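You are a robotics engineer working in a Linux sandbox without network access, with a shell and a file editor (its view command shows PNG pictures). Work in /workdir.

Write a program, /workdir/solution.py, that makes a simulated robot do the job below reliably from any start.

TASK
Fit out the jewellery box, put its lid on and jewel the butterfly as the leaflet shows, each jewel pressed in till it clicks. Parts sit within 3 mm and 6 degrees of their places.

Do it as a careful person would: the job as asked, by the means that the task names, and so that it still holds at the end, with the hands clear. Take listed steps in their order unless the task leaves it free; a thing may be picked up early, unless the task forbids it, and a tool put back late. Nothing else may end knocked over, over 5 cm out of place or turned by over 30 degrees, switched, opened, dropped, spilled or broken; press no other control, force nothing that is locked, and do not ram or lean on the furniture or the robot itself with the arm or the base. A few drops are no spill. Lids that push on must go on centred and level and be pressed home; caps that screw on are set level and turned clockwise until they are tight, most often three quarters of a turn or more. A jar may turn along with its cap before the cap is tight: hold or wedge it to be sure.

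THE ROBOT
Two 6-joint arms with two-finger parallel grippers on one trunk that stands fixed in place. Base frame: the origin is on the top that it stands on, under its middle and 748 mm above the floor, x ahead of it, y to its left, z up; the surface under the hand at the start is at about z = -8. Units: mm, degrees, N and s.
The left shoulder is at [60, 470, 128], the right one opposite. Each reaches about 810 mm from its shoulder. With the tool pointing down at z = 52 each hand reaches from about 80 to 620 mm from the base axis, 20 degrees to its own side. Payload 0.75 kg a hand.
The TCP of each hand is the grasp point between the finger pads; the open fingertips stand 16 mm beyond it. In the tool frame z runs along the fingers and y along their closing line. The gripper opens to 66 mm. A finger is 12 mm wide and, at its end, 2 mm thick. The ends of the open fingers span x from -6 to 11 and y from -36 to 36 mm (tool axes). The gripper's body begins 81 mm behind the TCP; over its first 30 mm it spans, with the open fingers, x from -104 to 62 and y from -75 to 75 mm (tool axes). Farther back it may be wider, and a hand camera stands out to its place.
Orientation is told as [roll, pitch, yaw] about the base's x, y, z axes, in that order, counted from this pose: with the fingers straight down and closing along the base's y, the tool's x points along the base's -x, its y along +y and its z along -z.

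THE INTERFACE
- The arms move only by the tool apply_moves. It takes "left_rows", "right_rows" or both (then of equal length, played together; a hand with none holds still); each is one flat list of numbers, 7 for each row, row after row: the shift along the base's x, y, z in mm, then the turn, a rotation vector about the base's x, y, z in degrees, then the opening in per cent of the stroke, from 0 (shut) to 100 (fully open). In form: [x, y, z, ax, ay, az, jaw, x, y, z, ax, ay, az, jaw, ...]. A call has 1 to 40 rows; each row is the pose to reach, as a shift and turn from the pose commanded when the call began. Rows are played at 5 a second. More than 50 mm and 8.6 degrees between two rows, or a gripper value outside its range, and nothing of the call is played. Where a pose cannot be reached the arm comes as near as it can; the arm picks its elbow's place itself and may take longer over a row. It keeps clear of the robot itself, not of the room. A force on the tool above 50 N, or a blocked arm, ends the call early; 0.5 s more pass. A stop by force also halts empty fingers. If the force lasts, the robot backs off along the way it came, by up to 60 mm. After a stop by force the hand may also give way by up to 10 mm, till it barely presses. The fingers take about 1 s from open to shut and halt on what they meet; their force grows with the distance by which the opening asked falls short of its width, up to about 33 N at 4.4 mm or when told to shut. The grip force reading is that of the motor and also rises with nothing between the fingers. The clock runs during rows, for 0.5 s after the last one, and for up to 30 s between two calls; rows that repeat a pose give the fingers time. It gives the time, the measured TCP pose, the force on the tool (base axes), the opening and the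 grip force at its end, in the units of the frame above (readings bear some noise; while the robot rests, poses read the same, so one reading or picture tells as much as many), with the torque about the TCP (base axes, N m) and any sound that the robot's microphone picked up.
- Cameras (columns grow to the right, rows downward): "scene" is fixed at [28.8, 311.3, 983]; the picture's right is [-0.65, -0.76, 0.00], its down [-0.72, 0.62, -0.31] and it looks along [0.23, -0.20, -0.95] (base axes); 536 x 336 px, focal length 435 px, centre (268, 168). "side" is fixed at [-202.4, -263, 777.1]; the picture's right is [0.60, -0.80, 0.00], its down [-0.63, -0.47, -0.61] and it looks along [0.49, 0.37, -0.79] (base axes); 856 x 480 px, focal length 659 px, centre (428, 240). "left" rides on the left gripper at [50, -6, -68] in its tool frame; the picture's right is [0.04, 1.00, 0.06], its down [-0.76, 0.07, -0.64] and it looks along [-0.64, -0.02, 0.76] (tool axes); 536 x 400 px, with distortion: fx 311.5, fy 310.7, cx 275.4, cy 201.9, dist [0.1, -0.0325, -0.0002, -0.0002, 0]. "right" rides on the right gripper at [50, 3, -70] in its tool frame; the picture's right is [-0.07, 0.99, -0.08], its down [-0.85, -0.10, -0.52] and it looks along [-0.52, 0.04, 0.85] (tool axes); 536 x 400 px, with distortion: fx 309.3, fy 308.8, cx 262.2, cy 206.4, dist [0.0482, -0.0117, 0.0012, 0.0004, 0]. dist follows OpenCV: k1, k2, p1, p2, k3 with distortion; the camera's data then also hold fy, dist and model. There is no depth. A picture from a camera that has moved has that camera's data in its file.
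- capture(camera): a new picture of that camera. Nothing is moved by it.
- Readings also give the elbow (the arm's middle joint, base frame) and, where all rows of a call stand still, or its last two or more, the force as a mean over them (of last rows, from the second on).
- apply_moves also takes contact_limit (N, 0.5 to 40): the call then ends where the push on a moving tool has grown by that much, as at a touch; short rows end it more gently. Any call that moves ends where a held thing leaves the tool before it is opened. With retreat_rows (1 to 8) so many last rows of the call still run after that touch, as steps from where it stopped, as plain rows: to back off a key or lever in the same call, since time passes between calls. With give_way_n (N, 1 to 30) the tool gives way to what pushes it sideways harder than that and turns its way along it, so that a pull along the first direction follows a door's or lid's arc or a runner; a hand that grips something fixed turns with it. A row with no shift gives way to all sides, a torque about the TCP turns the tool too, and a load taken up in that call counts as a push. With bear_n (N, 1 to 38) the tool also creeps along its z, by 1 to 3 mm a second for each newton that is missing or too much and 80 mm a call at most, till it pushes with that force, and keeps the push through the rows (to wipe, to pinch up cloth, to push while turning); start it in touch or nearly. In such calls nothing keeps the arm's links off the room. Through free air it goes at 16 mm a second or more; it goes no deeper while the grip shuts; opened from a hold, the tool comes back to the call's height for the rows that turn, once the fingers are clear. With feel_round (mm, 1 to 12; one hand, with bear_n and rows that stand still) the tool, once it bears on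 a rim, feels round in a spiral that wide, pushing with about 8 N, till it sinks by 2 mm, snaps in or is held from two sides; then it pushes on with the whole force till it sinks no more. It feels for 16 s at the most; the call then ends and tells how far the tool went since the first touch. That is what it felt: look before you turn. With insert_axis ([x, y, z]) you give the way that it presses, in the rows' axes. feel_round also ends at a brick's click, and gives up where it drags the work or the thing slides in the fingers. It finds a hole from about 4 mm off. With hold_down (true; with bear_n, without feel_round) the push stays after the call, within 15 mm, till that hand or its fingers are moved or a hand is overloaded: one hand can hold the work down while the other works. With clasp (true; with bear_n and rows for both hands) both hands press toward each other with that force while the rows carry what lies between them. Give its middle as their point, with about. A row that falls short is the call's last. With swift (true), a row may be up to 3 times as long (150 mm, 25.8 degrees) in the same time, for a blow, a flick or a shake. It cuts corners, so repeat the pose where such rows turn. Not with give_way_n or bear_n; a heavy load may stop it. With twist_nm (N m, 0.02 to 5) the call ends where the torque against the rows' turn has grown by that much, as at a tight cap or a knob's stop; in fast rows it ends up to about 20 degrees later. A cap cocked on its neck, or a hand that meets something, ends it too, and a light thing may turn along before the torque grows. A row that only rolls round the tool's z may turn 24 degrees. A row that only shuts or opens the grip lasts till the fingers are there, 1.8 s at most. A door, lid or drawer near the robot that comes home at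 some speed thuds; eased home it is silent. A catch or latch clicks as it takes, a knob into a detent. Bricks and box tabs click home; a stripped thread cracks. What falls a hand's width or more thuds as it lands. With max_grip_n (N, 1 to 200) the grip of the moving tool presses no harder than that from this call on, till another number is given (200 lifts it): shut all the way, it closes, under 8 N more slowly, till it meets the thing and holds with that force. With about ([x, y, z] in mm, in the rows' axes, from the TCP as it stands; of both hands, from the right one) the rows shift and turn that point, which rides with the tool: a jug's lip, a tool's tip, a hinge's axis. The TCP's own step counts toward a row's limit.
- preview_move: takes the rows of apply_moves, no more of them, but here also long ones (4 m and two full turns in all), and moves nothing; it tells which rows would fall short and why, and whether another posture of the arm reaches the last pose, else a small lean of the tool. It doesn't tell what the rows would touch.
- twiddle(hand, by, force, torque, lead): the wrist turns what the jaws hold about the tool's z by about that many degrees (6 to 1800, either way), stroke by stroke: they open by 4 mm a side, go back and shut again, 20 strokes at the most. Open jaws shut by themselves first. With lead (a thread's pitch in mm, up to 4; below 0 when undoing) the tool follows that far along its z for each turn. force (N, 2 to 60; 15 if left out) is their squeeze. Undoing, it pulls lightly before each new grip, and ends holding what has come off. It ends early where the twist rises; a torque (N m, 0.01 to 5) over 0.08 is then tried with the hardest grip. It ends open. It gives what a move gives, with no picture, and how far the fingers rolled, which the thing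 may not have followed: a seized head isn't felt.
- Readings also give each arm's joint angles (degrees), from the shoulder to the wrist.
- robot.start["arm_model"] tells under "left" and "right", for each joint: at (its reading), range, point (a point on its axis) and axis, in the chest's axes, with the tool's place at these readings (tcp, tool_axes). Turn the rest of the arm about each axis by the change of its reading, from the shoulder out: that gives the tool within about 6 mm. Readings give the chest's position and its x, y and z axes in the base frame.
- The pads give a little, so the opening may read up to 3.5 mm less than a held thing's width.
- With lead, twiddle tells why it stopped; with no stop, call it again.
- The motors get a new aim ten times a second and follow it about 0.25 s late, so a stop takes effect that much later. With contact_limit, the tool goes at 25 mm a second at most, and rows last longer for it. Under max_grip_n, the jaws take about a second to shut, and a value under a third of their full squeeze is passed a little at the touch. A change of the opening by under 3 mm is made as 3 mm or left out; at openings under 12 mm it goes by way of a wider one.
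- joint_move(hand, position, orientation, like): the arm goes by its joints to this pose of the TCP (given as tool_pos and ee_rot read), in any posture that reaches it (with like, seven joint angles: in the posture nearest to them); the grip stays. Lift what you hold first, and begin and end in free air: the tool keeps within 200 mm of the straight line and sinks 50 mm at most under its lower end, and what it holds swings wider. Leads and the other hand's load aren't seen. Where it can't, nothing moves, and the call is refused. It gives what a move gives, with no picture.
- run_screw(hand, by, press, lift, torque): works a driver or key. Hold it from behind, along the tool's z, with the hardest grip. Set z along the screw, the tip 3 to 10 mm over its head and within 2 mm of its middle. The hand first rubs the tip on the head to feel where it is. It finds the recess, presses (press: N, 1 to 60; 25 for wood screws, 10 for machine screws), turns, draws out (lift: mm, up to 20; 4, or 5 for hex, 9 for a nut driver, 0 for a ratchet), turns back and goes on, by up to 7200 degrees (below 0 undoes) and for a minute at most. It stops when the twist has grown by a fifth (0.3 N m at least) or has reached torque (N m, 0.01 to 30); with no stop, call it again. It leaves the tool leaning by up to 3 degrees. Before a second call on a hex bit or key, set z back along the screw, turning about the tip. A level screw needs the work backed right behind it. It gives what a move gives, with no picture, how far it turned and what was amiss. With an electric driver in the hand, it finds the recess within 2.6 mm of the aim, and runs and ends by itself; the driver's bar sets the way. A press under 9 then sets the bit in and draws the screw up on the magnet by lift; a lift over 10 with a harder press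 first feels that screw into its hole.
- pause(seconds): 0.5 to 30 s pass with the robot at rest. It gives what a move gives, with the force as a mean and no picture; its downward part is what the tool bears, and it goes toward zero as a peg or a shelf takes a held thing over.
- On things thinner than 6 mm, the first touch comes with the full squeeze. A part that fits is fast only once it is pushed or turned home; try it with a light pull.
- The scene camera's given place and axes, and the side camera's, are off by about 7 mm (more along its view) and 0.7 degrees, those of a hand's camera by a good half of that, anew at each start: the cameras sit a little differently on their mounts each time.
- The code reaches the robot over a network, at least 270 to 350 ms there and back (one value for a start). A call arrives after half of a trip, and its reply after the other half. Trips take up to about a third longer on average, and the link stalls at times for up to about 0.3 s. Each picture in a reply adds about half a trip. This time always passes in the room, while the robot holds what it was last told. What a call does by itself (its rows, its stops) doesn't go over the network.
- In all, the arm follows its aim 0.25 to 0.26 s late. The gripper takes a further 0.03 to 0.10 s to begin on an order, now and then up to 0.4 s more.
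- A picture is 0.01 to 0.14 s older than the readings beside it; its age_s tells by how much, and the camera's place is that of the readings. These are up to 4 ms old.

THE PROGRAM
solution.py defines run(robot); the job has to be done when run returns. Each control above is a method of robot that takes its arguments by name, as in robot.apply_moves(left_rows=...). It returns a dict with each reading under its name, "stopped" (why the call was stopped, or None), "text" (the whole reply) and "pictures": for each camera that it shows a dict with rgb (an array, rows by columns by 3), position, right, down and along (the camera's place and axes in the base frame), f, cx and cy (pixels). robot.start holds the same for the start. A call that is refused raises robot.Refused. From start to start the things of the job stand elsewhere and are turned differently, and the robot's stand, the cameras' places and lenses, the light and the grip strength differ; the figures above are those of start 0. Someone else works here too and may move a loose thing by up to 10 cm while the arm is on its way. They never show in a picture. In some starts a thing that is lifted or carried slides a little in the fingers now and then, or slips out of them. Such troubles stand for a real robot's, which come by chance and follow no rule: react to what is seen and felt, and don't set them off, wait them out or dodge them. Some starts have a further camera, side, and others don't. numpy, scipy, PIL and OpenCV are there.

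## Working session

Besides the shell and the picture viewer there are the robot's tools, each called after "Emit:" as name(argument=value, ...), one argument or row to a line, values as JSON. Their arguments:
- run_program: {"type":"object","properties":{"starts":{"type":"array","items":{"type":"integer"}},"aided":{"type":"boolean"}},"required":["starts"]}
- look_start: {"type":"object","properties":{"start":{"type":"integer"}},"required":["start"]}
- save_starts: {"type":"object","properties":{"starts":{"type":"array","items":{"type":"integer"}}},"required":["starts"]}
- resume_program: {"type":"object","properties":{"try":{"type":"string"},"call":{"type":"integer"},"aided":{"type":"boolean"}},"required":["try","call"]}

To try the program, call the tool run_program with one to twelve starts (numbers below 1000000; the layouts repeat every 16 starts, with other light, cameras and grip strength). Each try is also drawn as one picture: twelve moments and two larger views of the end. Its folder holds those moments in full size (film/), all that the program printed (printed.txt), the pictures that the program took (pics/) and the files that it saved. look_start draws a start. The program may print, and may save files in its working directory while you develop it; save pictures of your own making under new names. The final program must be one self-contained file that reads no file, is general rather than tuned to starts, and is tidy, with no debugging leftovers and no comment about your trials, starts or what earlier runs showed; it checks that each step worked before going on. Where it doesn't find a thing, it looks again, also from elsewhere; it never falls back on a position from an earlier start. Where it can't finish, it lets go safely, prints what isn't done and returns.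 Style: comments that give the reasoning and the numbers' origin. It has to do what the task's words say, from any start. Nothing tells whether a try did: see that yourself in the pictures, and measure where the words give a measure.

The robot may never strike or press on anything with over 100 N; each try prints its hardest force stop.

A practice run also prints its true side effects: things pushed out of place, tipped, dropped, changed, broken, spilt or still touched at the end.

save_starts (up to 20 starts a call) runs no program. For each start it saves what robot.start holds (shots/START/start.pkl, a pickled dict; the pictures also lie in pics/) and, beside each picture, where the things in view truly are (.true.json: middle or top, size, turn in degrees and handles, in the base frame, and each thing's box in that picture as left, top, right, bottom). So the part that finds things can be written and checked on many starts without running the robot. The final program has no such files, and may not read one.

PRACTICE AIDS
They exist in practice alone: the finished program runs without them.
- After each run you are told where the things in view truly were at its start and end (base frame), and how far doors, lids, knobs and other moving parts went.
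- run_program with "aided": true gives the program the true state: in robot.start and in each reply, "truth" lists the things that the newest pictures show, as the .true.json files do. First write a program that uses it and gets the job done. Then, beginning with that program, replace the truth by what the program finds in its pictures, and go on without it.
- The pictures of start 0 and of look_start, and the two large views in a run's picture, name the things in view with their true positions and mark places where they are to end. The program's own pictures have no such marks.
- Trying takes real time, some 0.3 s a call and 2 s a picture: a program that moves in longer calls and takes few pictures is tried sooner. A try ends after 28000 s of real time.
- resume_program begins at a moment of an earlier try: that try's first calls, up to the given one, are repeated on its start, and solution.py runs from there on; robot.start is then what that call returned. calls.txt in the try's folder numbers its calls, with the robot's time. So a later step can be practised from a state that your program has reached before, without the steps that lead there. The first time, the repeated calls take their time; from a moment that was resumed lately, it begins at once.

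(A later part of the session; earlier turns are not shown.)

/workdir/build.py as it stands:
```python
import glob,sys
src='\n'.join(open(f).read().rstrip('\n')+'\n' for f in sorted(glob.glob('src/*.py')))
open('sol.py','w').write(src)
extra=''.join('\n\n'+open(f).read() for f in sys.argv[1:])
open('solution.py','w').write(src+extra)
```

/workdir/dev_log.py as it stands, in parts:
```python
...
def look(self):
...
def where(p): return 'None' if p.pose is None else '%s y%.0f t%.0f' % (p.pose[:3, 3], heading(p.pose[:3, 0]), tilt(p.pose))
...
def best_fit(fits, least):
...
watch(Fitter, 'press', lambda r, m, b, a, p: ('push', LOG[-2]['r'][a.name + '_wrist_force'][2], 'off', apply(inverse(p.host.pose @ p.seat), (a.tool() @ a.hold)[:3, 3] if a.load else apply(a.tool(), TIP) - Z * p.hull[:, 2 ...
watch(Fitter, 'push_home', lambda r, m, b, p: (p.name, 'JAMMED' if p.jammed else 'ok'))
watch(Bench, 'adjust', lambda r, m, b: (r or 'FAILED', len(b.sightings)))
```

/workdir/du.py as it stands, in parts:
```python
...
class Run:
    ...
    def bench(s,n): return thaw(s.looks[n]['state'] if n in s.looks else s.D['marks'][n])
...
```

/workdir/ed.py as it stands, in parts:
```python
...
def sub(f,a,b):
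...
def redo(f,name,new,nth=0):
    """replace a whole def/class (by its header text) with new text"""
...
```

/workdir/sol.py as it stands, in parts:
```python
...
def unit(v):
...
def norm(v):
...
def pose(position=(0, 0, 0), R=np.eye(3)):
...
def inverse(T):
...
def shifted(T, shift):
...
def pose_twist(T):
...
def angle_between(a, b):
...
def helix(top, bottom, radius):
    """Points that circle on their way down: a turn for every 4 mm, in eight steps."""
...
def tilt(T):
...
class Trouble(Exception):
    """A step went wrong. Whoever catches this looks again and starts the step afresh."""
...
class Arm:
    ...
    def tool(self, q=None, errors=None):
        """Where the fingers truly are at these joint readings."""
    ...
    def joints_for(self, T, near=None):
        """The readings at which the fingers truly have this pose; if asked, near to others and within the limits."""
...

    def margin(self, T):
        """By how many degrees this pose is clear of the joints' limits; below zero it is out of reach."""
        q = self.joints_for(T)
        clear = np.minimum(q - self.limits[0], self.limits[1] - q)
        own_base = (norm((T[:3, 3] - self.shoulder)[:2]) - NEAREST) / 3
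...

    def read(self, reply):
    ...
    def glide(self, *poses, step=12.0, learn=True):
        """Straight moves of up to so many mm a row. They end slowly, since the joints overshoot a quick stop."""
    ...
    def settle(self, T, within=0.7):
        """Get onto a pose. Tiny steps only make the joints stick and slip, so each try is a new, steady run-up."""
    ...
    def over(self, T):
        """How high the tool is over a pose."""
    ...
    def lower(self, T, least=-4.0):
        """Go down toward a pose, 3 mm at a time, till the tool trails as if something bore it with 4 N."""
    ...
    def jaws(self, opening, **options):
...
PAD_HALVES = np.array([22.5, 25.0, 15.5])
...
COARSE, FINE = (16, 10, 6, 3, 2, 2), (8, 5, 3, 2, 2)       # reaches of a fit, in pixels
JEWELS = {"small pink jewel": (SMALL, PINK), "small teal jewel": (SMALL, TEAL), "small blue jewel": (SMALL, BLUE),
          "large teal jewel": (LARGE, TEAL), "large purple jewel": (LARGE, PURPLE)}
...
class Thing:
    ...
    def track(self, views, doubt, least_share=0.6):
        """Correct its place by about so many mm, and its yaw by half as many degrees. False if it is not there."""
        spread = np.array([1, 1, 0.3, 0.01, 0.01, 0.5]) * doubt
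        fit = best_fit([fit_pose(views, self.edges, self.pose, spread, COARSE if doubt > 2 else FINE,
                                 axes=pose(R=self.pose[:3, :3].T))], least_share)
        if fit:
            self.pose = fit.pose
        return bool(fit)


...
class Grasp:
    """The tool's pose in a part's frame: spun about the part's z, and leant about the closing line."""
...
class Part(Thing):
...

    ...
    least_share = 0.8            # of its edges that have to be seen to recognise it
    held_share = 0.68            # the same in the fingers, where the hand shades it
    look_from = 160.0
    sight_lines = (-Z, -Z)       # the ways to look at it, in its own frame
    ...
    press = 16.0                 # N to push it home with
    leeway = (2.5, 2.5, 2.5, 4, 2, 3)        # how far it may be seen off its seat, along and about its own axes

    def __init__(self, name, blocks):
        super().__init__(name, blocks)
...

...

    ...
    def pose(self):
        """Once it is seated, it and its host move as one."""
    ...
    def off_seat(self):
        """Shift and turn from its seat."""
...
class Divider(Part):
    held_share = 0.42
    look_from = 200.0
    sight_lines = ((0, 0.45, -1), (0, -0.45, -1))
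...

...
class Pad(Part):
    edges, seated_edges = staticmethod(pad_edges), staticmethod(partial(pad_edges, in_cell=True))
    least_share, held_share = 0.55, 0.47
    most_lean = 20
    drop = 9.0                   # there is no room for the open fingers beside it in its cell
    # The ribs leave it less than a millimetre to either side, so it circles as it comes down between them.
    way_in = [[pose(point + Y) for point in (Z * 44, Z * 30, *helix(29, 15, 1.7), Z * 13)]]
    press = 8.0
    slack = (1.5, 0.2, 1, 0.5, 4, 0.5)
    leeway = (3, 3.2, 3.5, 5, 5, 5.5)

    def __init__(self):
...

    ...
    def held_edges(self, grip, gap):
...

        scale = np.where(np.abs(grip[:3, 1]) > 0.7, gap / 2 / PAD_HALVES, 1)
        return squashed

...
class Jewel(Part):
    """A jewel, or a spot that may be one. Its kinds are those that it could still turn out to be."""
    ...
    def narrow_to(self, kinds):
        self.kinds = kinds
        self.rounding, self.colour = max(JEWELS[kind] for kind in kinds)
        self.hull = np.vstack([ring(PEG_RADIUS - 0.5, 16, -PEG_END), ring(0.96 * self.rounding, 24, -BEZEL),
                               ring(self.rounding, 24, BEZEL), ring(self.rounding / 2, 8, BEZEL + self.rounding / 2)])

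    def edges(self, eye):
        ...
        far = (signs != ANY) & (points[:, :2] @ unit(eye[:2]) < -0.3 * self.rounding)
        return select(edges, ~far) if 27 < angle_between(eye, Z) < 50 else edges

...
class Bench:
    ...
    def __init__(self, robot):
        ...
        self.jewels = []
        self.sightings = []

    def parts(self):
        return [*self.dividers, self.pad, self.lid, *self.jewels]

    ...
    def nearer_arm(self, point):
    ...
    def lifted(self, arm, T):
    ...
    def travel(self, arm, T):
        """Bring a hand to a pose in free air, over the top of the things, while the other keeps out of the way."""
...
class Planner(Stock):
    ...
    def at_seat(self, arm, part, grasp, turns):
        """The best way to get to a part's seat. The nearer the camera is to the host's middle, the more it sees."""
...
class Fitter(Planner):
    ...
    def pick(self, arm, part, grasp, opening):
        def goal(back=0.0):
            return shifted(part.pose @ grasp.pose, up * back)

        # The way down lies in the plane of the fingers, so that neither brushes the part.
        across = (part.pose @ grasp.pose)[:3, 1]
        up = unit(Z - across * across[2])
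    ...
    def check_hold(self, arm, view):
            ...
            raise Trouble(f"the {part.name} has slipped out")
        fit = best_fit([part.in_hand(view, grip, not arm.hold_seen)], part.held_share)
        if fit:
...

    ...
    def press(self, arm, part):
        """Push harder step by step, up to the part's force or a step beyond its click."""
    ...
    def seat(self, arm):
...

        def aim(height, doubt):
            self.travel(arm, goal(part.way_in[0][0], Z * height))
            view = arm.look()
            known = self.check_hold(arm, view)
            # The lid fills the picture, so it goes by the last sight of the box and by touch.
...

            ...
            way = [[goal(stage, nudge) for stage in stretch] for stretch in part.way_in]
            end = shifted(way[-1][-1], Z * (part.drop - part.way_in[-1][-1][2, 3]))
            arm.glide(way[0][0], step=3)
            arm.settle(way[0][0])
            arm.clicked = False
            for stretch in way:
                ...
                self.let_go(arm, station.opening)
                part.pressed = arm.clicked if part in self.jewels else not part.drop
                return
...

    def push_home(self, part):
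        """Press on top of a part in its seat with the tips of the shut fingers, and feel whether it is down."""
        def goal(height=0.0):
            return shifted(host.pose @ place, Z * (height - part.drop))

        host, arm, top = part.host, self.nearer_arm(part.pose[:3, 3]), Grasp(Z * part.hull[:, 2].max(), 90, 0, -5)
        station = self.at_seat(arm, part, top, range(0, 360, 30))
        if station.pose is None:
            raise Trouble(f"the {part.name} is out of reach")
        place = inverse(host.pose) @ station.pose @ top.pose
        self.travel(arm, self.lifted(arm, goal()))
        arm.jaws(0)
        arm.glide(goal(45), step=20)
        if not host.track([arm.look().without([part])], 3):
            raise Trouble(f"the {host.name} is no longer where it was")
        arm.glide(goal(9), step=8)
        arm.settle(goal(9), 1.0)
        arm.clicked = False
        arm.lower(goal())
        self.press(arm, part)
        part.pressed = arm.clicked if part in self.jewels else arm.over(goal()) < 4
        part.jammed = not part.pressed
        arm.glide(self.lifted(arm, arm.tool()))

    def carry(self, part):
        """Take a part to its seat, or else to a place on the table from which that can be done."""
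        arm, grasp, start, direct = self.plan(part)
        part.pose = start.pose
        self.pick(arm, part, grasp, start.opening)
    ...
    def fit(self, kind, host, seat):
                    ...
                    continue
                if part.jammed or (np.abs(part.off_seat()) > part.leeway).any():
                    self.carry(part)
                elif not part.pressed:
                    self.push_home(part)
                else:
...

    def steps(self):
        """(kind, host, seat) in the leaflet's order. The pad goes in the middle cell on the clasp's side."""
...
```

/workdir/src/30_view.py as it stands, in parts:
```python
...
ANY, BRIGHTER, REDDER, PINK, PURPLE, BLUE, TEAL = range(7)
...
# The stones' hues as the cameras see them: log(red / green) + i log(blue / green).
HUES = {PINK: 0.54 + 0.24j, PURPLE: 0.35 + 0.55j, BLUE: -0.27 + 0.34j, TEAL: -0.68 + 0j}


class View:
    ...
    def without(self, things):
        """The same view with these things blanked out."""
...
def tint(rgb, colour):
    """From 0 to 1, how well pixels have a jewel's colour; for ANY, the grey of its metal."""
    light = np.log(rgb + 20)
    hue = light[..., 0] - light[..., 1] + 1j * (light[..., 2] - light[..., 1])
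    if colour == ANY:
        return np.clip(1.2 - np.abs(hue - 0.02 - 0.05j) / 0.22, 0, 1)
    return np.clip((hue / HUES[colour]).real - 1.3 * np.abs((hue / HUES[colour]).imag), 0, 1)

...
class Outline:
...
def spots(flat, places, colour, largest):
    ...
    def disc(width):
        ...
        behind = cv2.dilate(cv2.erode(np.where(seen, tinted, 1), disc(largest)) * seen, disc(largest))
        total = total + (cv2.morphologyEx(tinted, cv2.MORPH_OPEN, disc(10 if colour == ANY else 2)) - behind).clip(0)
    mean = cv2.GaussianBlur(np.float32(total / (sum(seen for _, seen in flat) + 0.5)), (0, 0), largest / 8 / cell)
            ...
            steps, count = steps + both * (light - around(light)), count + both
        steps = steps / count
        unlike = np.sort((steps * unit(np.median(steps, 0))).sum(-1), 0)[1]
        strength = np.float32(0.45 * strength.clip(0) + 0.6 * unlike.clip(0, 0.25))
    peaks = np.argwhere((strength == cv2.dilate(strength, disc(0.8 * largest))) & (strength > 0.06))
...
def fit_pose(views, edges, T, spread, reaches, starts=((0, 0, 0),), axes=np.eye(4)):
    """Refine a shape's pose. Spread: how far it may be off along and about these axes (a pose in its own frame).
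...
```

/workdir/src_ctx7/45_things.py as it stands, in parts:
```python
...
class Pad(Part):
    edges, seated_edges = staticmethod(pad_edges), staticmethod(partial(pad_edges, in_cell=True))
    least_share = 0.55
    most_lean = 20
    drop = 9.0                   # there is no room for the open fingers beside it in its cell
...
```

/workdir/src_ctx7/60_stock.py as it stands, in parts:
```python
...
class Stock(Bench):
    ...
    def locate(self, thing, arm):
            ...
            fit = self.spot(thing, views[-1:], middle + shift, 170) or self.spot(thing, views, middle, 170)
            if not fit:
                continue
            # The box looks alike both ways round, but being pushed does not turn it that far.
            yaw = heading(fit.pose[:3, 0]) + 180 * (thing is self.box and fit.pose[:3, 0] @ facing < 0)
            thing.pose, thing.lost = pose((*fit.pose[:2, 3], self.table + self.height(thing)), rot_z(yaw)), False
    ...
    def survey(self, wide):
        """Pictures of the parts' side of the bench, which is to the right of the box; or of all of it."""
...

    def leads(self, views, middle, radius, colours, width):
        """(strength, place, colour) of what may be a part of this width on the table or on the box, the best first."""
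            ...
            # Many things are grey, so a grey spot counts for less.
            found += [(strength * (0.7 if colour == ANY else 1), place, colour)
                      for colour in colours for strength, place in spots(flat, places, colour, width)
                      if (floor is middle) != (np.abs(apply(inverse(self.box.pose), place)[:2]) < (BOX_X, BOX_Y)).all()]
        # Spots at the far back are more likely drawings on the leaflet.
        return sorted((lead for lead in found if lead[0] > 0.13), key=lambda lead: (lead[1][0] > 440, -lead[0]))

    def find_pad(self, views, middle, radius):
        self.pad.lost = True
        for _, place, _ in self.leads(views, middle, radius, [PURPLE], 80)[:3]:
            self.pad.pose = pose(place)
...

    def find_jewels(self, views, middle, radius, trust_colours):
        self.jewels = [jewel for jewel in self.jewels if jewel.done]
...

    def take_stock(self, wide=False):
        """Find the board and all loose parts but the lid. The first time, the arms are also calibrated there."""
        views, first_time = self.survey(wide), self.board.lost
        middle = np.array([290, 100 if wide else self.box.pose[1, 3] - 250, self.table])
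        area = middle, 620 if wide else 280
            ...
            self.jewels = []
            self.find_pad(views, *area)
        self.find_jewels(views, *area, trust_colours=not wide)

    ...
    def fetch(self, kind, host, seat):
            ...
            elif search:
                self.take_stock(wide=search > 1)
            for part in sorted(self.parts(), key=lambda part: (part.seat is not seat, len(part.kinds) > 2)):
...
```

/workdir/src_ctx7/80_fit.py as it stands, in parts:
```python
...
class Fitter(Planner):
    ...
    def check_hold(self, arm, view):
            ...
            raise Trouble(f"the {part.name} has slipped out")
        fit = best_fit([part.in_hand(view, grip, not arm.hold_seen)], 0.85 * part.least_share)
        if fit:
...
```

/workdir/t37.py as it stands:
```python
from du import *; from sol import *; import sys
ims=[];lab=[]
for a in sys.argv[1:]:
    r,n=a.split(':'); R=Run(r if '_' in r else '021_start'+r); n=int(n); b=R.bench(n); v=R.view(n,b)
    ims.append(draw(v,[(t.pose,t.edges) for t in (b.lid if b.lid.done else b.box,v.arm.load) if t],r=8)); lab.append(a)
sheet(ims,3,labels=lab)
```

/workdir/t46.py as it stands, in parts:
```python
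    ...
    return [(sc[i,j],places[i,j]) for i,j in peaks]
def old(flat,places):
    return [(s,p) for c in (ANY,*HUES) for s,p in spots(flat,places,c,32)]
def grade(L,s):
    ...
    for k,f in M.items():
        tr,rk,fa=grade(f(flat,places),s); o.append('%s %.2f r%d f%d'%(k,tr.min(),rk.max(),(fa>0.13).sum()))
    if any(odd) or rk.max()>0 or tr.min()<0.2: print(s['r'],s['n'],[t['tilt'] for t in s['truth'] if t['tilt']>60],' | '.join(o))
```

```bash
cd /workdir && export OMP_NUM_THREADS=1 && awk '/===== 1 /,/===== 2 /' runs/022_start57/notes.txt | cut -c1-200; python3 traj.py 022_start57 172 194; python3 t37.py 022_start57:176 022_start57:179 022_start57:181 022_start57:192 2>&1 | tail -1
```

```text
161 432s ===== 1 short divider
166 445s inspect left True ['short div'] [362.3 -17.3  20.4] y86 t0 TRUE short div [365 -19  18] y86 t0 
166 445s plan left lean 0 at [-22.   0.   4.] cost 0.03 open 14.00 direct 0.2s
170 454s track short divider 3 True 1.00/60 [ 0.   0.3  0.6  0.  -0.   0. ]
172 457s track short divider 1 True 1.00/60 [-0.1  0.2  0.1  0.  -0.   0. ]
175 464s lower from [-0.5  0.6  1.5] to [-0.6  0.7  0.6] push 4.00
177 466s check_hold gap 3.00 0.98/46 [-0.3 -0.1 -1.1 -0.  -1.1 -0.4]  slid [ 0.2  0.1 -0.8] [-0.  -0.9 -0.4] TRUE short div [364 -19  18] y86 t1
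180 473s check_hold gap 3.00 0.65/31 [ 0.   0.  -1.9  0.   0.   0.2]  slid [ 0.2  0.  -2.7] [-0.  -0.9 -0.2] TRUE short div [319 138 110] y91 t3
180 473s track box 3 True 0.98/126 [ 0.3 -0.6  0.3  0.  -0.   0. ]
182 476s check_hold gap 3.00 0.58/28 [-0.   0.  -2.   0.  -0.9  0. ]  slid [ 0.1  0.1 -5. ] [ 0.  -1.7 -0.2] TRUE short div [321 138  75] y91 t4
182 476s track box 1 True 0.98/82 [-0.2  0.1  0.1  0.  -0.  -0. ]
189 501s lower from [-0.4 -2.2 17.1] to [-0.6 -2.3 13.3] push 11.50
192 508s check_hold gap 3.00 0.23/11 [-0.   0.1  1.   0.  -0.3 -0.5] UNSEEN slid [ 0.1  0.1 -5. ] [ 0.  -1.7 -0.2] TRUE short div [320 137 119] y91 t26
192 508s track box 3 True 0.97/119 [ 0.   0.1 -0.1  0.  -0.   0.1]
194 512s check_hold gap 3.00 0.26/12 [ 0.   0.1  1.5  0.   0.2 -0.6] UNSEEN slid [ 0.1  0.1 -5. ] [ 0.  -1.7 -0.2] TRUE short div [320 137  82] y91 t26
194 512s track box 1 True 0.96/76 [-0.1 -0.  -0.1  0.  -0.  -0. ]
194 512s TROUBLE the short divider has shifted in the fingers
197 520s check_hold gap 3.00 0.55/26 [-0.   0.1  1.1  0.  -1.  -0.5]  slid [-0.   0.3 -4.3] [ 0.  -2.8 -0.7] TRUE short div [154 137  37] y180 t19
200 526s lower from [-0.4  1.5 10.7] to [-1.9  1.8  9.2] push 17.00
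209 543s inspect left True ['short div'] [151.3 138.4   9.1] y-0 t1 TRUE short div [154 137   7] y180 t0 
209 543s plan left lean 0 at [-22.   0.   4.] cost 0.33 open 14.00 direct 0.2s
213 552s track short divider 3 True 1.00/58 [-0.6  0.2  0.5 -0.   0.  -0. ]
215 555s track short divider 1 True 1.00/58 [-1.  -0.2 -0.   0.   0.   0. ]
217 560s lower from [-0.7 -0.4 -0.4] to [-0.7 -0.4 -0.4] push 4.40
219 562s check_hold gap 3.00 1.00/46 [ 0.7 -0.  -0.6 -0.   0.2 -0.2]  slid [ 1.4  0.  -0.8] [-0.   0.5 -0.2] TRUE short div [154 137   7] y180 t0
222 570s check_hold gap 3.00 0.65/30 [ 0.  -0.  -0.8 -0.  -0.1  0. ]  slid [ 1.4  0.  -1.6] [-0.   0.4 -0.2] TRUE short div [320 138 109] y92 t4
222 570s track box 3 True 0.99/130 [ 0.2 -0.1 -0.1  0.  -0.   0. ]
224 574s check_hold gap 3.00 0.54/26 [ 0.   0.  -1.1  0.  -0.3  0. ]  slid [ 1.4  0.  -2.8] [-0.   0.1 -0.1] TRUE short div [321 136  72] y92 t4
224 574s track box 1 True 0.98/83 [-0.1  0.2  0.2  0.  -0.  -0.1]
233 601s lower from [ 1.6 -1.7 13.4] to [ 1.2 -1.9  4.1] push 14.00
236 606s press push 13.80 off [-1.3 -0.   4.1] clicks 0
244 621s track box 3 True 0.88/467 [ 0.6 -0.7  0.1 -0.   0.   0. ]
244 621s in_box 1.00/136 [ 0.6 -0.3  0.7  0.  -0.  -0.2]
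244 621s inspect left True ['short div'] [316.6 142.7  18.9] y-89 t0 TRUE short div [320 142  17] y91 t0 off [ 0.6 -0.3  0.7  0.  -0.  -0.2]
244 621s MARK 
244 621s ===== 2 short divider
172 look [([349.0, 143.0, 18.0], -179.0, 0), ([374.0, -128.0, 20.0], 63.0, 0)]
173 set pick [364.2   5.1  43.2] F [ 2.3 -3.2  4. ] rows 9
174 gli pick [363.    4.6  26.5] F [ 1.  -1.8  5.8] rows 8
175 gli lowe [362.9   4.5  25.6] F [ 2.3 -3.1  4. ] rows 3
176 jaw pick [363.2   5.3  23.3] F [0.3 1.1 2.3] rows 2
177 look [([349.0, 143.0, 18.0], -179.0, 0), ([364.0, -19.0, 18.0], 86.0, 1)]
178 gli pick [161.1  41.   32.7   0.1   0.4  -5.4] F [-0.4 -0.1 -6.7] rows 10
179 swi trav [ 3.2 -1.2 92.5 -0.  -3.1 -0.4] F [ 1.4 -0.1  1.4] rows 14
180 look [([349.0, 143.0, 18.0], -179.0, 0), ([319.0, 138.0, 110.0], 91.0, 3)]
181 gli trav [ 4.2  0.7 58.7 -0.2 -4.5  0.1] F [1.6 1.  5.5] rows 10
182 look [([349.0, 143.0, 18.0], -179.0, 0), ([321.0, 138.0, 75.0], 91.0, 4)]
183 gli seat [ 3.5 -0.8 50.3 -0.1 -3.5 -0.2] F [1.3 1.3 5.4] rows 6
184 gli seat [-1.4  0.2 27.9  0.3 -1.3  0.6] F [ 4.   4.4 -1.9] rows 33
185 gli seat [-1.1  0.4 21.4  0.1  0.7  0.3] F [10.2  9.5 -0.2] rows 19
186 gli seat [ 0.   0.3 15.   0.3  0.5  0.7] F [8.9 8.3 0.6] rows 18
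187 gli lowe [ 0.1  0.2 14.6  0.2  0.5  0.5] F [0.5 1.5 7.3] rows 4
188 gli lowe [-0.   0.2 13.4  0.3  0.5  0.4] F [0.2 2.6 8.7] rows 5
189 gli lowe [ 0.3  0.2 11.3  0.3  0.4  0.3] F [ 0.   1.3 11.5] rows 6
190 gli seat [ 0.4 -2.7 54.2  0.3  0.9 -0. ] F [-0.1  1.4 -8.9] rows 15
191 gli trav [ 2.9 -0.5 94.3  0.  -3.1 -0. ] F [-0.5 -0.3 -7.6] rows 10
192 look [([349.0, 143.0, 18.0], -179.0, 0), ([320.0, 137.0, 119.0], 91.0, 26)]
193 gli trav [ 3.4  0.2 59.4  0.1 -4.2 -0.2] F [2.2 0.7 5.7] rows 10
194 look [([349.0, 143.0, 18.0], -179.0, 0), ([320.0, 137.0, 82.0], 91.0, 26)]
KeyError: 176
```

```bash
cd /workdir && export OMP_NUM_THREADS=1 && python3 - <<'E'
from ed import *
sub(80,"part.held_share)","0.85 * part.least_share)")
sub(45,"    held_share = 0.68            # the same in the fingers, where the hand shades it\n","")
sub(45,"    held_share = 0.42\n","")
sub(45,"    least_share, held_share = 0.55, 0.47\n","    least_share = 0.55\n")
# pad
sub(45,"        scale = np.where(np.abs(grip[:3, 1]) > 0.7, gap / 2 / PAD_HALVES, 1)\n","        # The jaws read about a millimetre less than its width, and it bulges a little.\n        scale = np.where(np.abs(grip[:3, 1]) > 0.7, (gap + 1) / 2 / PAD_HALVES, 1.02)\n")
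sub(45,'''    drop = 9.0                   # there is no room for the open fingers beside it in its cell
    # The ribs leave it less than a millimetre to either side, so it circles as it comes down between them.
    way_in = [[pose(point + Y) for point in (Z * 44, Z * 30, *helix(29, 15, 1.7), Z * 13)]]
''','''    drop = 14.0                  # any lower, the opening fingers would take hold of the dividers beside it
    # It passes the rim (40) well clear of it, then moves over its cell above the dividers (28). The ribs leave it
    # less than a millimetre to either side, so it circles as it comes down between them.
    way_in = [[pose(point) for point in ((0, 5, 47), (0, 5, 37), (0, 0, 34), *helix(30, 18, 1.6), Z * 17)]]
''')
sub(45,"    leeway = (3, 3.2, 3.5, 5, 5, 5.5)\n","    leeway, in_seat = (1.7, 2.8, 3.5, 5, 5, 5), (6, 5, 9, 12, 12, 10)\n")
sub(45,"    leeway = (2.5, 2.5, 2.5, 4, 2, 3)        # how far it may be seen off its seat, along and about its own axes\n",
"    leeway = (2.5, 2.5, 2.5, 4, 2, 3)        # how far it may be seen off its seat, along and about its own axes\n    in_seat = 0                  # beyond its leeway but within this, it is pushed into place and not taken out\n")
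sub(80,'''                if part.jammed or (np.abs(part.off_seat()) > part.leeway).any():
                    self.carry(part)
                elif not part.pressed:
''','''                off = np.abs(part.off_seat())
                if part.jammed or (off > np.maximum(part.leeway, part.in_seat)).any():
                    self.carry(part)
                elif not part.pressed or (off > part.leeway).any():
''')
sub(80,"part.pressed = arm.clicked if part in self.jewels else not part.drop","part.pressed = arm.clicked or part not in self.jewels")
sub(80,'''        def aim(height, doubt):
''','''        def aim(height, doubt):
            if norm(pose_twist(arm.hold @ arm.grasp.pose)[3:]) > 15 or not arm.reaches(goal(part.way_in[0][0])):
                raise Trouble(f"the {part.name} has swivelled in the fingers")
''')
sub(80,'''            end = shifted(way[-1][-1], Z * (part.drop - part.way_in[-1][-1][2, 3]))
''','''            end = shifted(way[-1][-1], Z * (part.drop - part.way_in[-1][-1][2, 3]))
            if part.drop:
                end[2, 3] = (station.pose @ arm.grasp.pose)[2, 3]
''')
sub(20,'''    def margin(self, T):''','''    def reaches(self, T):
        return norm((self.tool(self.joints_for(T).clip(*self.limits)) - T)[:3, 3]) < 1.5

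    def margin(self, T):''')
redo(80,'push_home','''
    def push_home(self, part):
        """Press on top of a part in its seat with the tips of the shut fingers, and feel whether it is down."""
        def goal(height=0.0, side=1):
            return shifted(host.pose @ place, Z * (height - part.drop) + side * astray)

        host, arm, top = part.host, self.nearer_arm(part.pose[:3, 3]), Grasp(Z * part.hull[:, 2].max(), 90, 0, -5)
        astray = (part.pose - host.pose @ part.seat)[:3, 3] * (X + Y) * (part is self.pad)
        station = self.at_seat(arm, part, top, range(0, 360, 30))
        if station.pose is None:
            raise Trouble(f"the {part.name} is out of reach")
        place = inverse(host.pose) @ station.pose @ top.pose
        self.travel(arm, self.lifted(arm, goal()))
        arm.jaws(0)
        arm.glide(goal(45), step=20)
        if not host.track([arm.look().without([part])], 3):
            raise Trouble(f"the {host.name} is no longer where it was")
        arm.glide(goal(9), step=8)
        arm.settle(goal(9), 1.0)
        arm.clicked = False
        arm.lower(goal())
        self.press(arm, part)
        part.pressed = arm.clicked if part in self.jewels else arm.over(goal()) < 4
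        part.jammed = not part.pressed
        if astray.any():
            arm.glide(goal(arm.over(goal()) - 3, side=-1), step=1, learn=False)       # drags it to its middle
        arm.glide(self.lifted(arm, arm.tool()))
''')
# pick
sub(80,'''            return shifted(part.pose @ grasp.pose, up * back)

        # The way down lies in the plane of the fingers, so that neither brushes the part.
''','''            return shifted(part.pose @ grasp.pose @ pose(Z * min(18 - back, 0)), up * min(back, 18))

        # The hand comes along its fingers, which keeps the part in the picture. The last stretch leads down in their
        # plane, so that neither brushes it.
''')
sub(45,'''        fit = best_fit([fit_pose(views, self.edges, self.pose, spread, COARSE if doubt > 2 else FINE,
                                 axes=pose(R=self.pose[:3, :3].T))], least_share)
''','''        fit = best_fit([fit_pose(views, self.edges, self.pose, spread, reaches, axes=pose(R=self.pose[:3, :3].T))
                        for reaches in ([COARSE, FINE] if doubt > 2 else [FINE])], least_share)
''')
sub(45,'''        self.rounding, self.colour = max(JEWELS[kind] for kind in kinds)
''','''        radii, colours = zip(*[JEWELS[kind] for kind in kinds])
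        self.rounding, self.colour = max(radii), colours[0] if len(set(colours)) == 1 else ANY
''')
sub(45,"if 27 < angle_between(eye, Z) < 50 else edges","if 27 < angle_between(eye, Z) < 50 and tilt(self.pose) < 20 else edges")
sub(30,"0.45 * strength.clip(0) + 0.6 * unlike.clip(0, 0.25)","0.4 * strength.clip(0) + 0.18 * np.tanh(unlike.clip(0) / 0.2)")
sub(30,'''        steps = steps / count
        unlike = np.sort((steps * unit(np.median(steps, 0))).sum(-1), 0)[1]
''','''        steps = np.where(count > 1, steps / count, steps.sum(0) / count.sum(0))
        unlike = np.sort((steps * unit(np.median(steps, 0))).sum(-1), 0)[1]
''')
E
python3 build.py dev_log.py dev_run.py; python3 t46.py | tail -40; cat st4.py
```

```text
018_start33 109 [180] new 0.24 r0 f6
020_start34 113 [93] new 0.28 r0 f2
020_start38 115 [180] new 0.37 r0 f4
020_start41 113 [130] new 0.30 r0 f2
021_start58 121 [93] new 0.18 r4 f9
021_start62 113 [180] new 0.36 r0 f3
022_start49 115 [93] new 0.22 r0 f3
022_start50 120 [93] new 0.34 r1 f7
022_start54 114 [180] new 0.23 r0 f2
022_start57 112 [93] new 0.29 r0 f6
022_start74 113 [123] new 0.12 r12 f8
from du import *; from sol import *; import sys,glob,os
np.set_printoptions(precision=1)
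for d in sorted(glob.glob('runs/%s*'%sys.argv[1])):
    r=os.path.basename(d); R=Run(r); b=None; row=None
    for n in sorted(R.calls):
        l=R.calls[n]
        if l['kind']=='look':
            if row and row[1]: print(row[0],' '.join(row[1]))
            row=None
            if 'aim' not in l['tag']: continue
            b=R.bench(min(k for k in R.looks if k>=n)); nx=[k for k in R.looks if k>n]
            arm=b.working; p=arm.load
            if b.lid.done or p is b.lid: break
            v=R.view(n,b); b.check_hold(arm,v); b.box.track([v.without([p])],1)
            T=[t for t in l['truth'] if p.name in t['name']]; t=max(T,key=lambda t:t['centre'][2]) if T else {'tilt':-1}
            if sys.argv[2] in p.name: row=['%s %d %s %s g%d l%d t%d'%(r[9:],n,p.name[:2],arm.name[0],apply(arm.grasp.pose,TIP)[0],arm.grasp.lean,t['tilt']),[]]
        elif row and l['tag'][:2]==['glide','seat']:
            arm.read(l['r']); P=arm.tool()@arm.hold; S=min(p.alike(p.host.pose@p.seat),key=lambda S:norm(pose_twist(inverse(S)@P)[3:])); o=pose_twist(inverse(S)@P)
            if len(l['args'][arm.name+'_rows'])>7*12: row[1].append('%s'%o[[0,1,2,5]])
```

```bash
cd /workdir && export OMP_NUM_THREADS=1 && cp src_ctx7/30_view.py src/30_view.py && python3 - <<'E'
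from ed import *
sub(30,'''    """From 0 to 1, how well pixels have a jewel's colour; for ANY, the grey of its metal."""
    light = np.log(rgb + 20)
''','''    """From 0 to 1, how well pixels have a stone's colour, or are GREY or DARK like a jewel's metal back."""
    light = np.log(rgb + 20)
''')
sub(30,'''    if colour == ANY:
        return np.clip(1.2''','''    if colour == DARK:
        return np.clip(0.7 * (np.log(275) - light[..., 1]), 0, 1)
    if colour == GREY:
        return np.clip(1.2''')
sub(30,"disc(10 if colour == ANY else 2)","disc(2 if colour in HUES else 10)")
sub(30,"TEAL: -0.68 + 0j}\n","TEAL: -0.68 + 0j}\nGREY, DARK = \"grey\", \"dark\"\n")
E
python3 build.py dev_log.py dev_run.py; python3 - <<'E'
import re
s=open('t46.py').read()
s=s.replace("(s,p) for c in (ANY,*HUES)","(s*(0.7 if c==GREY else 1),p) for c in C").replace("def old(flat,places)","def old(flat,places,C)")
s=re.sub(r"M=\{'new':old.*","M={'dark':partial(old,C=[DARK]),'new':partial(old,C=[GREY,DARK,*HUES])}",s)
s=s.replace("(k,tr.min(),rk.max(),","(k,tr[odd].min() if any(odd) else tr.min(),rk[odd].max() if any(odd) else rk.max(),")
open('t46.py','w').write(s)
E
python3 t46.py | tail -40
```

```text
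018_start33 109 [180] dark 0.00 r32 f4 | new 0.32 r0 f4
020_start34 113 [93] dark 0.07 r3 f0 | new 0.25 r0 f2
020_start38 115 [180] dark 0.06 r3 f1 | new 0.57 r0 f4
020_start41 113 [130] dark 0.06 r10 f0 | new 0.36 r0 f3
021_start58 121 [93] dark 0.12 r1 f1 | new 0.20 r4 f8
021_start62 113 [180] dark 0.00 r21 f0 | new 0.41 r0 f1
022_start49 115 [93] dark 0.00 r31 f4 | new 0.31 r0 f8
022_start50 120 [93] dark 0.09 r4 f2 | new 0.34 r0 f7
022_start54 114 [180] dark 0.03 r10 f1 | new 0.32 r0 f2
022_start57 112 [93] dark 0.02 r17 f0 | new 0.26 r0 f6
022_start74 113 [123] dark 0.13 r4 f4 | new 0.13 r12 f12
```

```bash
cd /workdir && export OMP_NUM_THREADS=1 && python3 - <<'E'
from ed import *
sub(50,"        self.sightings = []\n\n    def parts","        self.sightings = []\n        self.blanks = []         # places where a part was looked for in vain\n\n    def parts")
sub(60,'''    def leads(self, views, middle, radius, colours, width):''','''    def leads(self, views, middle, radius, search, colours, width):''')
sub(60,"(0.7 if colour == ANY else 1)","(0.7 if colour == GREY else 1)")
sub(60,'''        # Spots at the far back are more likely drawings on the leaflet.
        return sorted((lead for lead in found if lead[0] > 0.13), key=lambda lead: (lead[1][0] > 440, -lead[0]))
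''','''        return sorted((lead for lead in found if lead[0] > (0.07 if search else 0.13)), key=self.promise, reverse=True)

    def promise(self, lead):
        """Spots at the far back are likely drawings on the leaflet, and places tried in vain make way for others."""
        strength, place, _ = lead
        return strength * 0.4 ** ((place[0] > 440) + sum(norm((place - blank)[:2]) < 15 for blank in self.blanks))
''')
sub(60,"def find_pad(self, views, middle, radius):","def find_pad(self, views, middle, radius, search):")
sub(60,"self.leads(views, middle, radius, [PURPLE], 80)","self.leads(views, middle, radius, search, [PURPLE], 80)")
redo(60,'find_jewels','''
    def find_jewels(self, views, middle, radius, search):
        self.jewels = [jewel for jewel in self.jewels if jewel.done]
        leads = self.leads(views, middle, radius, search, [GREY, *HUES] + [DARK] * bool(search), 32)
        for strength, place, _ in leads:
            if len(self.jewels) < 18 and all(norm(jewel.pose[:3, 3] - place) > 15 for jewel in self.jewels):
                colours = {lead[2] for lead in leads if norm(lead[1] - place) < 15 and lead[0] > 0.7 * strength}
                if search > 1 or colours & {GREY, DARK}:
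                    colours = HUES
                self.jewels.append(Jewel([kind for kind in JEWELS if JEWELS[kind][1] in colours], pose(place)))
''')
sub(60,'''    def take_stock(self, wide=False):
        """Find the board and all loose parts but the lid. The first time, the arms are also calibrated there."""
        views, first_time = self.survey(wide), self.board.lost
''','''    def take_stock(self, search=0):
        """Find the board and all loose parts but the lid. The first time, the arms are also calibrated there.

        A first search for a missing part also follows up faint spots; a second one covers the whole bench.
        """
        wide = search > 1
        views, first_time = self.survey(wide), self.board.lost
''')
sub(60,"self.find_pad(views, *area)","self.find_pad(views, *area, search)")
sub(60,"self.find_jewels(views, *area, trust_colours=not wide)","self.find_jewels(views, *area, search)")
sub(60,"self.take_stock(wide=search > 1)","self.take_stock(search)")
sub(60,"        if not fit:\n            return False\n","        if not fit:\n            self.blanks.append(part.pose[:3, 3])\n            return False\n")
E
python3 build.py dev_log.py dev_run.py; grep -n "ANY" src/60_stock.py; python3 st3.py 022 2>&1 | tail -30
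```

```text
022_start63 227 short divider ['aim', 'seat'] [-1.6  1.4 -3.2 -2.7]
022_start67 284 ring pad ['aim', 'seat'] [  0.5   1.5  -0.2 -45.1]
022_start75 309 ring pad ['set_down', 'recover'] [ 4.   5.2  0.8 -0. ]
022_start75 611 LEFT TOOL ['glide', 'pick', 'carry']
022_start75 651 lid ['aim', 'seat'] [ 0.   0.2  0.7 -7.9]
022_start75 662 lid ['aim', 'seat'] [ 1.2 -0.2  0.5 -6.2]
022_start75 673 lid ['aim', 'seat'] [-0.9  0.2 -0.6 -5.6]
022_start75 687 lid ['aim', 'seat'] [-0.2 -0.  -0.6 -6.5]
022_start75 697 lid ['aim', 'seat'] [-0.2  0.3 -0.6 -4.1]
022_start75 753 lid ['aim', 'seat'] [-0.5  0.8 -0.1 -7.6]
022_start75 813 lid ['aim', 'seat'] [ 0.4  0.6 -0.1 -6.1]
022_start75 827 lid ['aim', 'seat'] [ 0.1 -0.3  0.6 -6. ]
022_start75 838 lid ['aim', 'seat'] [ 0.1  0.2  0.5 -6.2]
022_start75 849 lid ['aim', 'seat'] [ 0.3 -0.  -0.8 -6.7]
022_start75 860 lid ['aim', 'seat'] [ 0.3 -0.2 -0.5 -8.2]
022_start75 872 lid ['aim', 'seat'] [-0.7  0.3  0.6 -5.1]
022_start75 883 lid ['aim', 'seat'] [ 0.2 -0.2 -0.6 -5.3]
022_start75 895 lid ['aim', 'seat'] [-0.1  0.6  0.  -5.5]
022_start75 906 lid ['aim', 'seat'] [ 0.9  0.2 -0.  -7.2]
022_start75 918 lid ['aim', 'seat'] [-0.1 -0.8 -1.  -6.2]
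022_start75 974 lid ['aim', 'seat'] [-0.6 -0.2  1.  -5.6]
022_start75 986 lid ['aim', 'seat'] [-0.6 -0.1  0.1 -5.9]
022_start75 997 lid ['aim', 'seat'] [-0.2 -0.8  0.4 -6.7]
022_start75 1008 lid ['aim', 'seat'] [ 0.5 -0.6  0.3 -6.3]
022_start75 1020 lid ['aim', 'seat'] [-0.1  0.1  0.6 -4.8]
022_start75 1056 lid ['aim', 'seat'] [-0.8 -0.7 -0.6 -7.1]
022_start75 1067 lid ['aim', 'seat'] [ 0.2 -0.1 -0.9 -5.8]
022_start75 1077 lid ['aim', 'seat'] [-0.1 -0.8 -0.1 -6.2]
022_start75 1118 lid ['aim', 'seat'] [-2.4  1.1 -5.3  1.2]
022_start78 583 lid ['aim', 'seat'] [ 2.  -0.7 -4.1  0.8]
```

```bash
cd /workdir && export OMP_NUM_THREADS=1 && grep -H "pop\|JAMMED\|push_home jewel" runs/022*/notes.txt | cut -c1-150; grep -c UNSEEN runs/022*/notes.txt; python3 st2.py 022 0 14 | cut -c1-260 | tail -14
```

```text
runs/022_start60/notes.txt:614 1511s push_home jewel ok
runs/022_start60/notes.txt:809 1952s push_home jewel ok
runs/022_start41/notes.txt:0
runs/022_start49/notes.txt:0
runs/022_start50/notes.txt:7
runs/022_start54/notes.txt:11
runs/022_start57/notes.txt:10
runs/022_start60/notes.txt:12
runs/022_start63/notes.txt:8
runs/022_start67/notes.txt:4
runs/022_start68/notes.txt:0
runs/022_start74/notes.txt:0
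runs/022_start75/notes.txt:23
runs/022_start78/notes.txt:0
start41 (l26.1) 1.4 | (l25.7) 0.3 | (l26.0) -1.3 | (r28.0T) 3.3(l16.5) 0.7 -4.1P | (l16.6) -0.8 | (l15.7) 0.5 | (r10.0t127T)!(r10.0t127T)!(r9.9t128T)!(r10.0t128T)!(r10.0t128T)!(r10.0t128T)!
start49 (l26.1) 2.0 | (l26.0) -0.0 | (l26.8) 1.5 | (r27.9T) 1.5(l17.7) -0.7 -4.4P | (l16.1) -0.2 | (l10.6) -1.0 | (r9.4t92T) -2.1(l9.7t41) -0.1 | (l15.4) -1.7 | (r10.6T) -0.0(l10.4) -0.6 | (r10.8T) 1.0(l10.7) -0.4 | (r15.8T) 1.0(l10.6) -2.1 | (l15.3) -1.7 | (l
start50 (l25.8) 2.4 | (l25.5) 0.1 | (l25.7) -0.8 | (r27.3T) 1.5(l16.2T) 1.3(l15.9) -0.2 -4.6P | (l16.6) -0.1 | (r15.6T) 1.5(l10.7) 0.3 | (l15.4) -1.9 | (l15.3) -0.7 | (r15.5T) -0.4(l10.3) -1.4 | (l10.3) -1.0 | (r8.8t93T) -0.4(l9.4t46T) -0.1(l10.4) -2.1 | (r15.
start54 (l26.6) 4.9 | (l25.9) 0.9 | (l26.0) 1.7 | (r24.0t16T) 7.1(l16.2) 0.6 -5.1P | (l16.4) -0.2 | (r15.7T) 0.1(l10.8) 1.3 | (l10.8) 1.1 | (l15.5) 4.9 0.1 | (l10.3) -1.4 | (l15.6) 0.0 | (r9.2t45T) -0.5(l10.6) 4.6 0.6 | (l15.3) -0.2 | (l15.4) 2.2 | (l15.5) 3.6
start57 (l26.0) 1.3 | (l26.3) 13.3! 9.2(l15.0) 4.1 | (l26.1) 3.2 | (r27.8T) 1.8(l16.6) 0.8 -5.6P | (l16.6) -0.6 | (l15.7) -0.4 | (r9.3t94T) -0.2(r9.5t43T)!(r9.5t42T)!(r9.4t42T) 4.3(l10.5) -0.4 | (l15.2) -0.8 | (l14.8) -2.5 | (r10.5T) -0.1(l10.3) 3.4 | (l15.9) 
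start60 (r26.6) 1.5 | (r25.9) 2.2 | (r26.1) 2.2 | (r26.6)! 2.0(l15.6) 0.1 -5.3P | (l16.4)!(l16.4) -0.5 | (r15.4) 0.4 | (r15.4) -0.6 | (r14.9) 3.1P | (r10.1) -2.4 | (r10.3) -0.7 | (r10.4) 4.8 -0.7 | (r15.2) 3.0P | (r15.1) -2.1 | (r15.2) -2.1 | (r10.2) -1.1
start63 (l26.0) 1.9 | (l26.0) -2.5 | (l25.6) -1.0 | (r27.7T) 2.2(l16.7) -1.0 -6.2P | (l16.7) -0.6 | (r15.6T) 0.4(l10.7) 1.8 | (l10.6) 0.8 | (l15.1) 3.3 | (r15.4T) -0.6(l10.3) -1.8 | (l10.3) -1.7 | (l15.7) 0.9 | (l15.4) -1.2 | (l15.2) -1.1 | (l15.4) -1.1 | (r15
start67 (r25.4) 1.6 | (r25.5) 1.0 | (r25.4) 0.6 | (r26.4)! -0.1(r16.1) -0.7 -4.2P | (l16.7) -0.3 | (r15.6) 0.2 | (r15.5) 0.7 | (r15.2) -0.0 | (r15.3) -0.3 | (r15.6) -0.8 | (r16.1) -1.3 | (r15.3) 3.2 | (r10.8t177T) -1.1(l12.3t94T) -2.1(l10.0t33T) -0.3(l10.4) 0.
start68 (l26.5) 1.7 | (l25.6) -0.4 | (l25.9) 0.5 | (r16.8T) 1.5(l16.8) -1.2 -4.2P | (l16.1) -1.2 | (l10.8) 0.4 | (l15.8) -0.8 | (l15.6) -2.5 | (l15.4) -2.1 | (l15.8) -2.1 | (l15.8) -0.7 | (l10.7) 0.5 | (l10.6) 0.6 | (l15.7) 3.5 -1.1 | (l15.8) 0.7
start74 (l26.1) 2.6 | (l26.8) 0.3 | (l26.9) 0.1 | (r28.1T) 3.2(l16.4) 0.9 -5.2P | (l16.4) -0.1 | (l10.8) 0.5 | !!!!!!
start75 (l27.3) 2.7 | (l26.5) 2.9 | (l26.4) 1.7 | (r29.3T) 2.5(l17.3) 9.2! 10.5(l16.7) 0.6 -5.1P(l27.6) 8.5! 2.7(l16.2)! 1.9(l16.5)! 2.0(l16.7)! 1.6(l16.6) 2.4 -5.3P | (l16.1)!(l16.3) 4.5 5.1 5.1 4.5 5.6 6.1 7.0 6.6 5.8 5.3 5.8! 0.9(l16.3) 4.3 4.5 4.4 4.1 4.3 
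start78 (l28.2) 1.5 | (l26.3) 1.0 | (l26.3) 0.5 | (l27.8) 0.7 -4.2P | (l16.3) 4.3 5.5 6.0 5.4 4.1 6.0 6.3 6.5 5.3 5.8 5.9! -1.0(l16.4) 5.7 5.7 6.2 6.3 5.3 6.4 6.0 6.2 5.6 5.4 6.0! -0.7(l16.5) 5.5 6.1 5.9 6.1 6.7 5.9 5.7 6.3 6.7 5.7 5.3! -0.9(l16.4) 5.8 6.7 4.9
```

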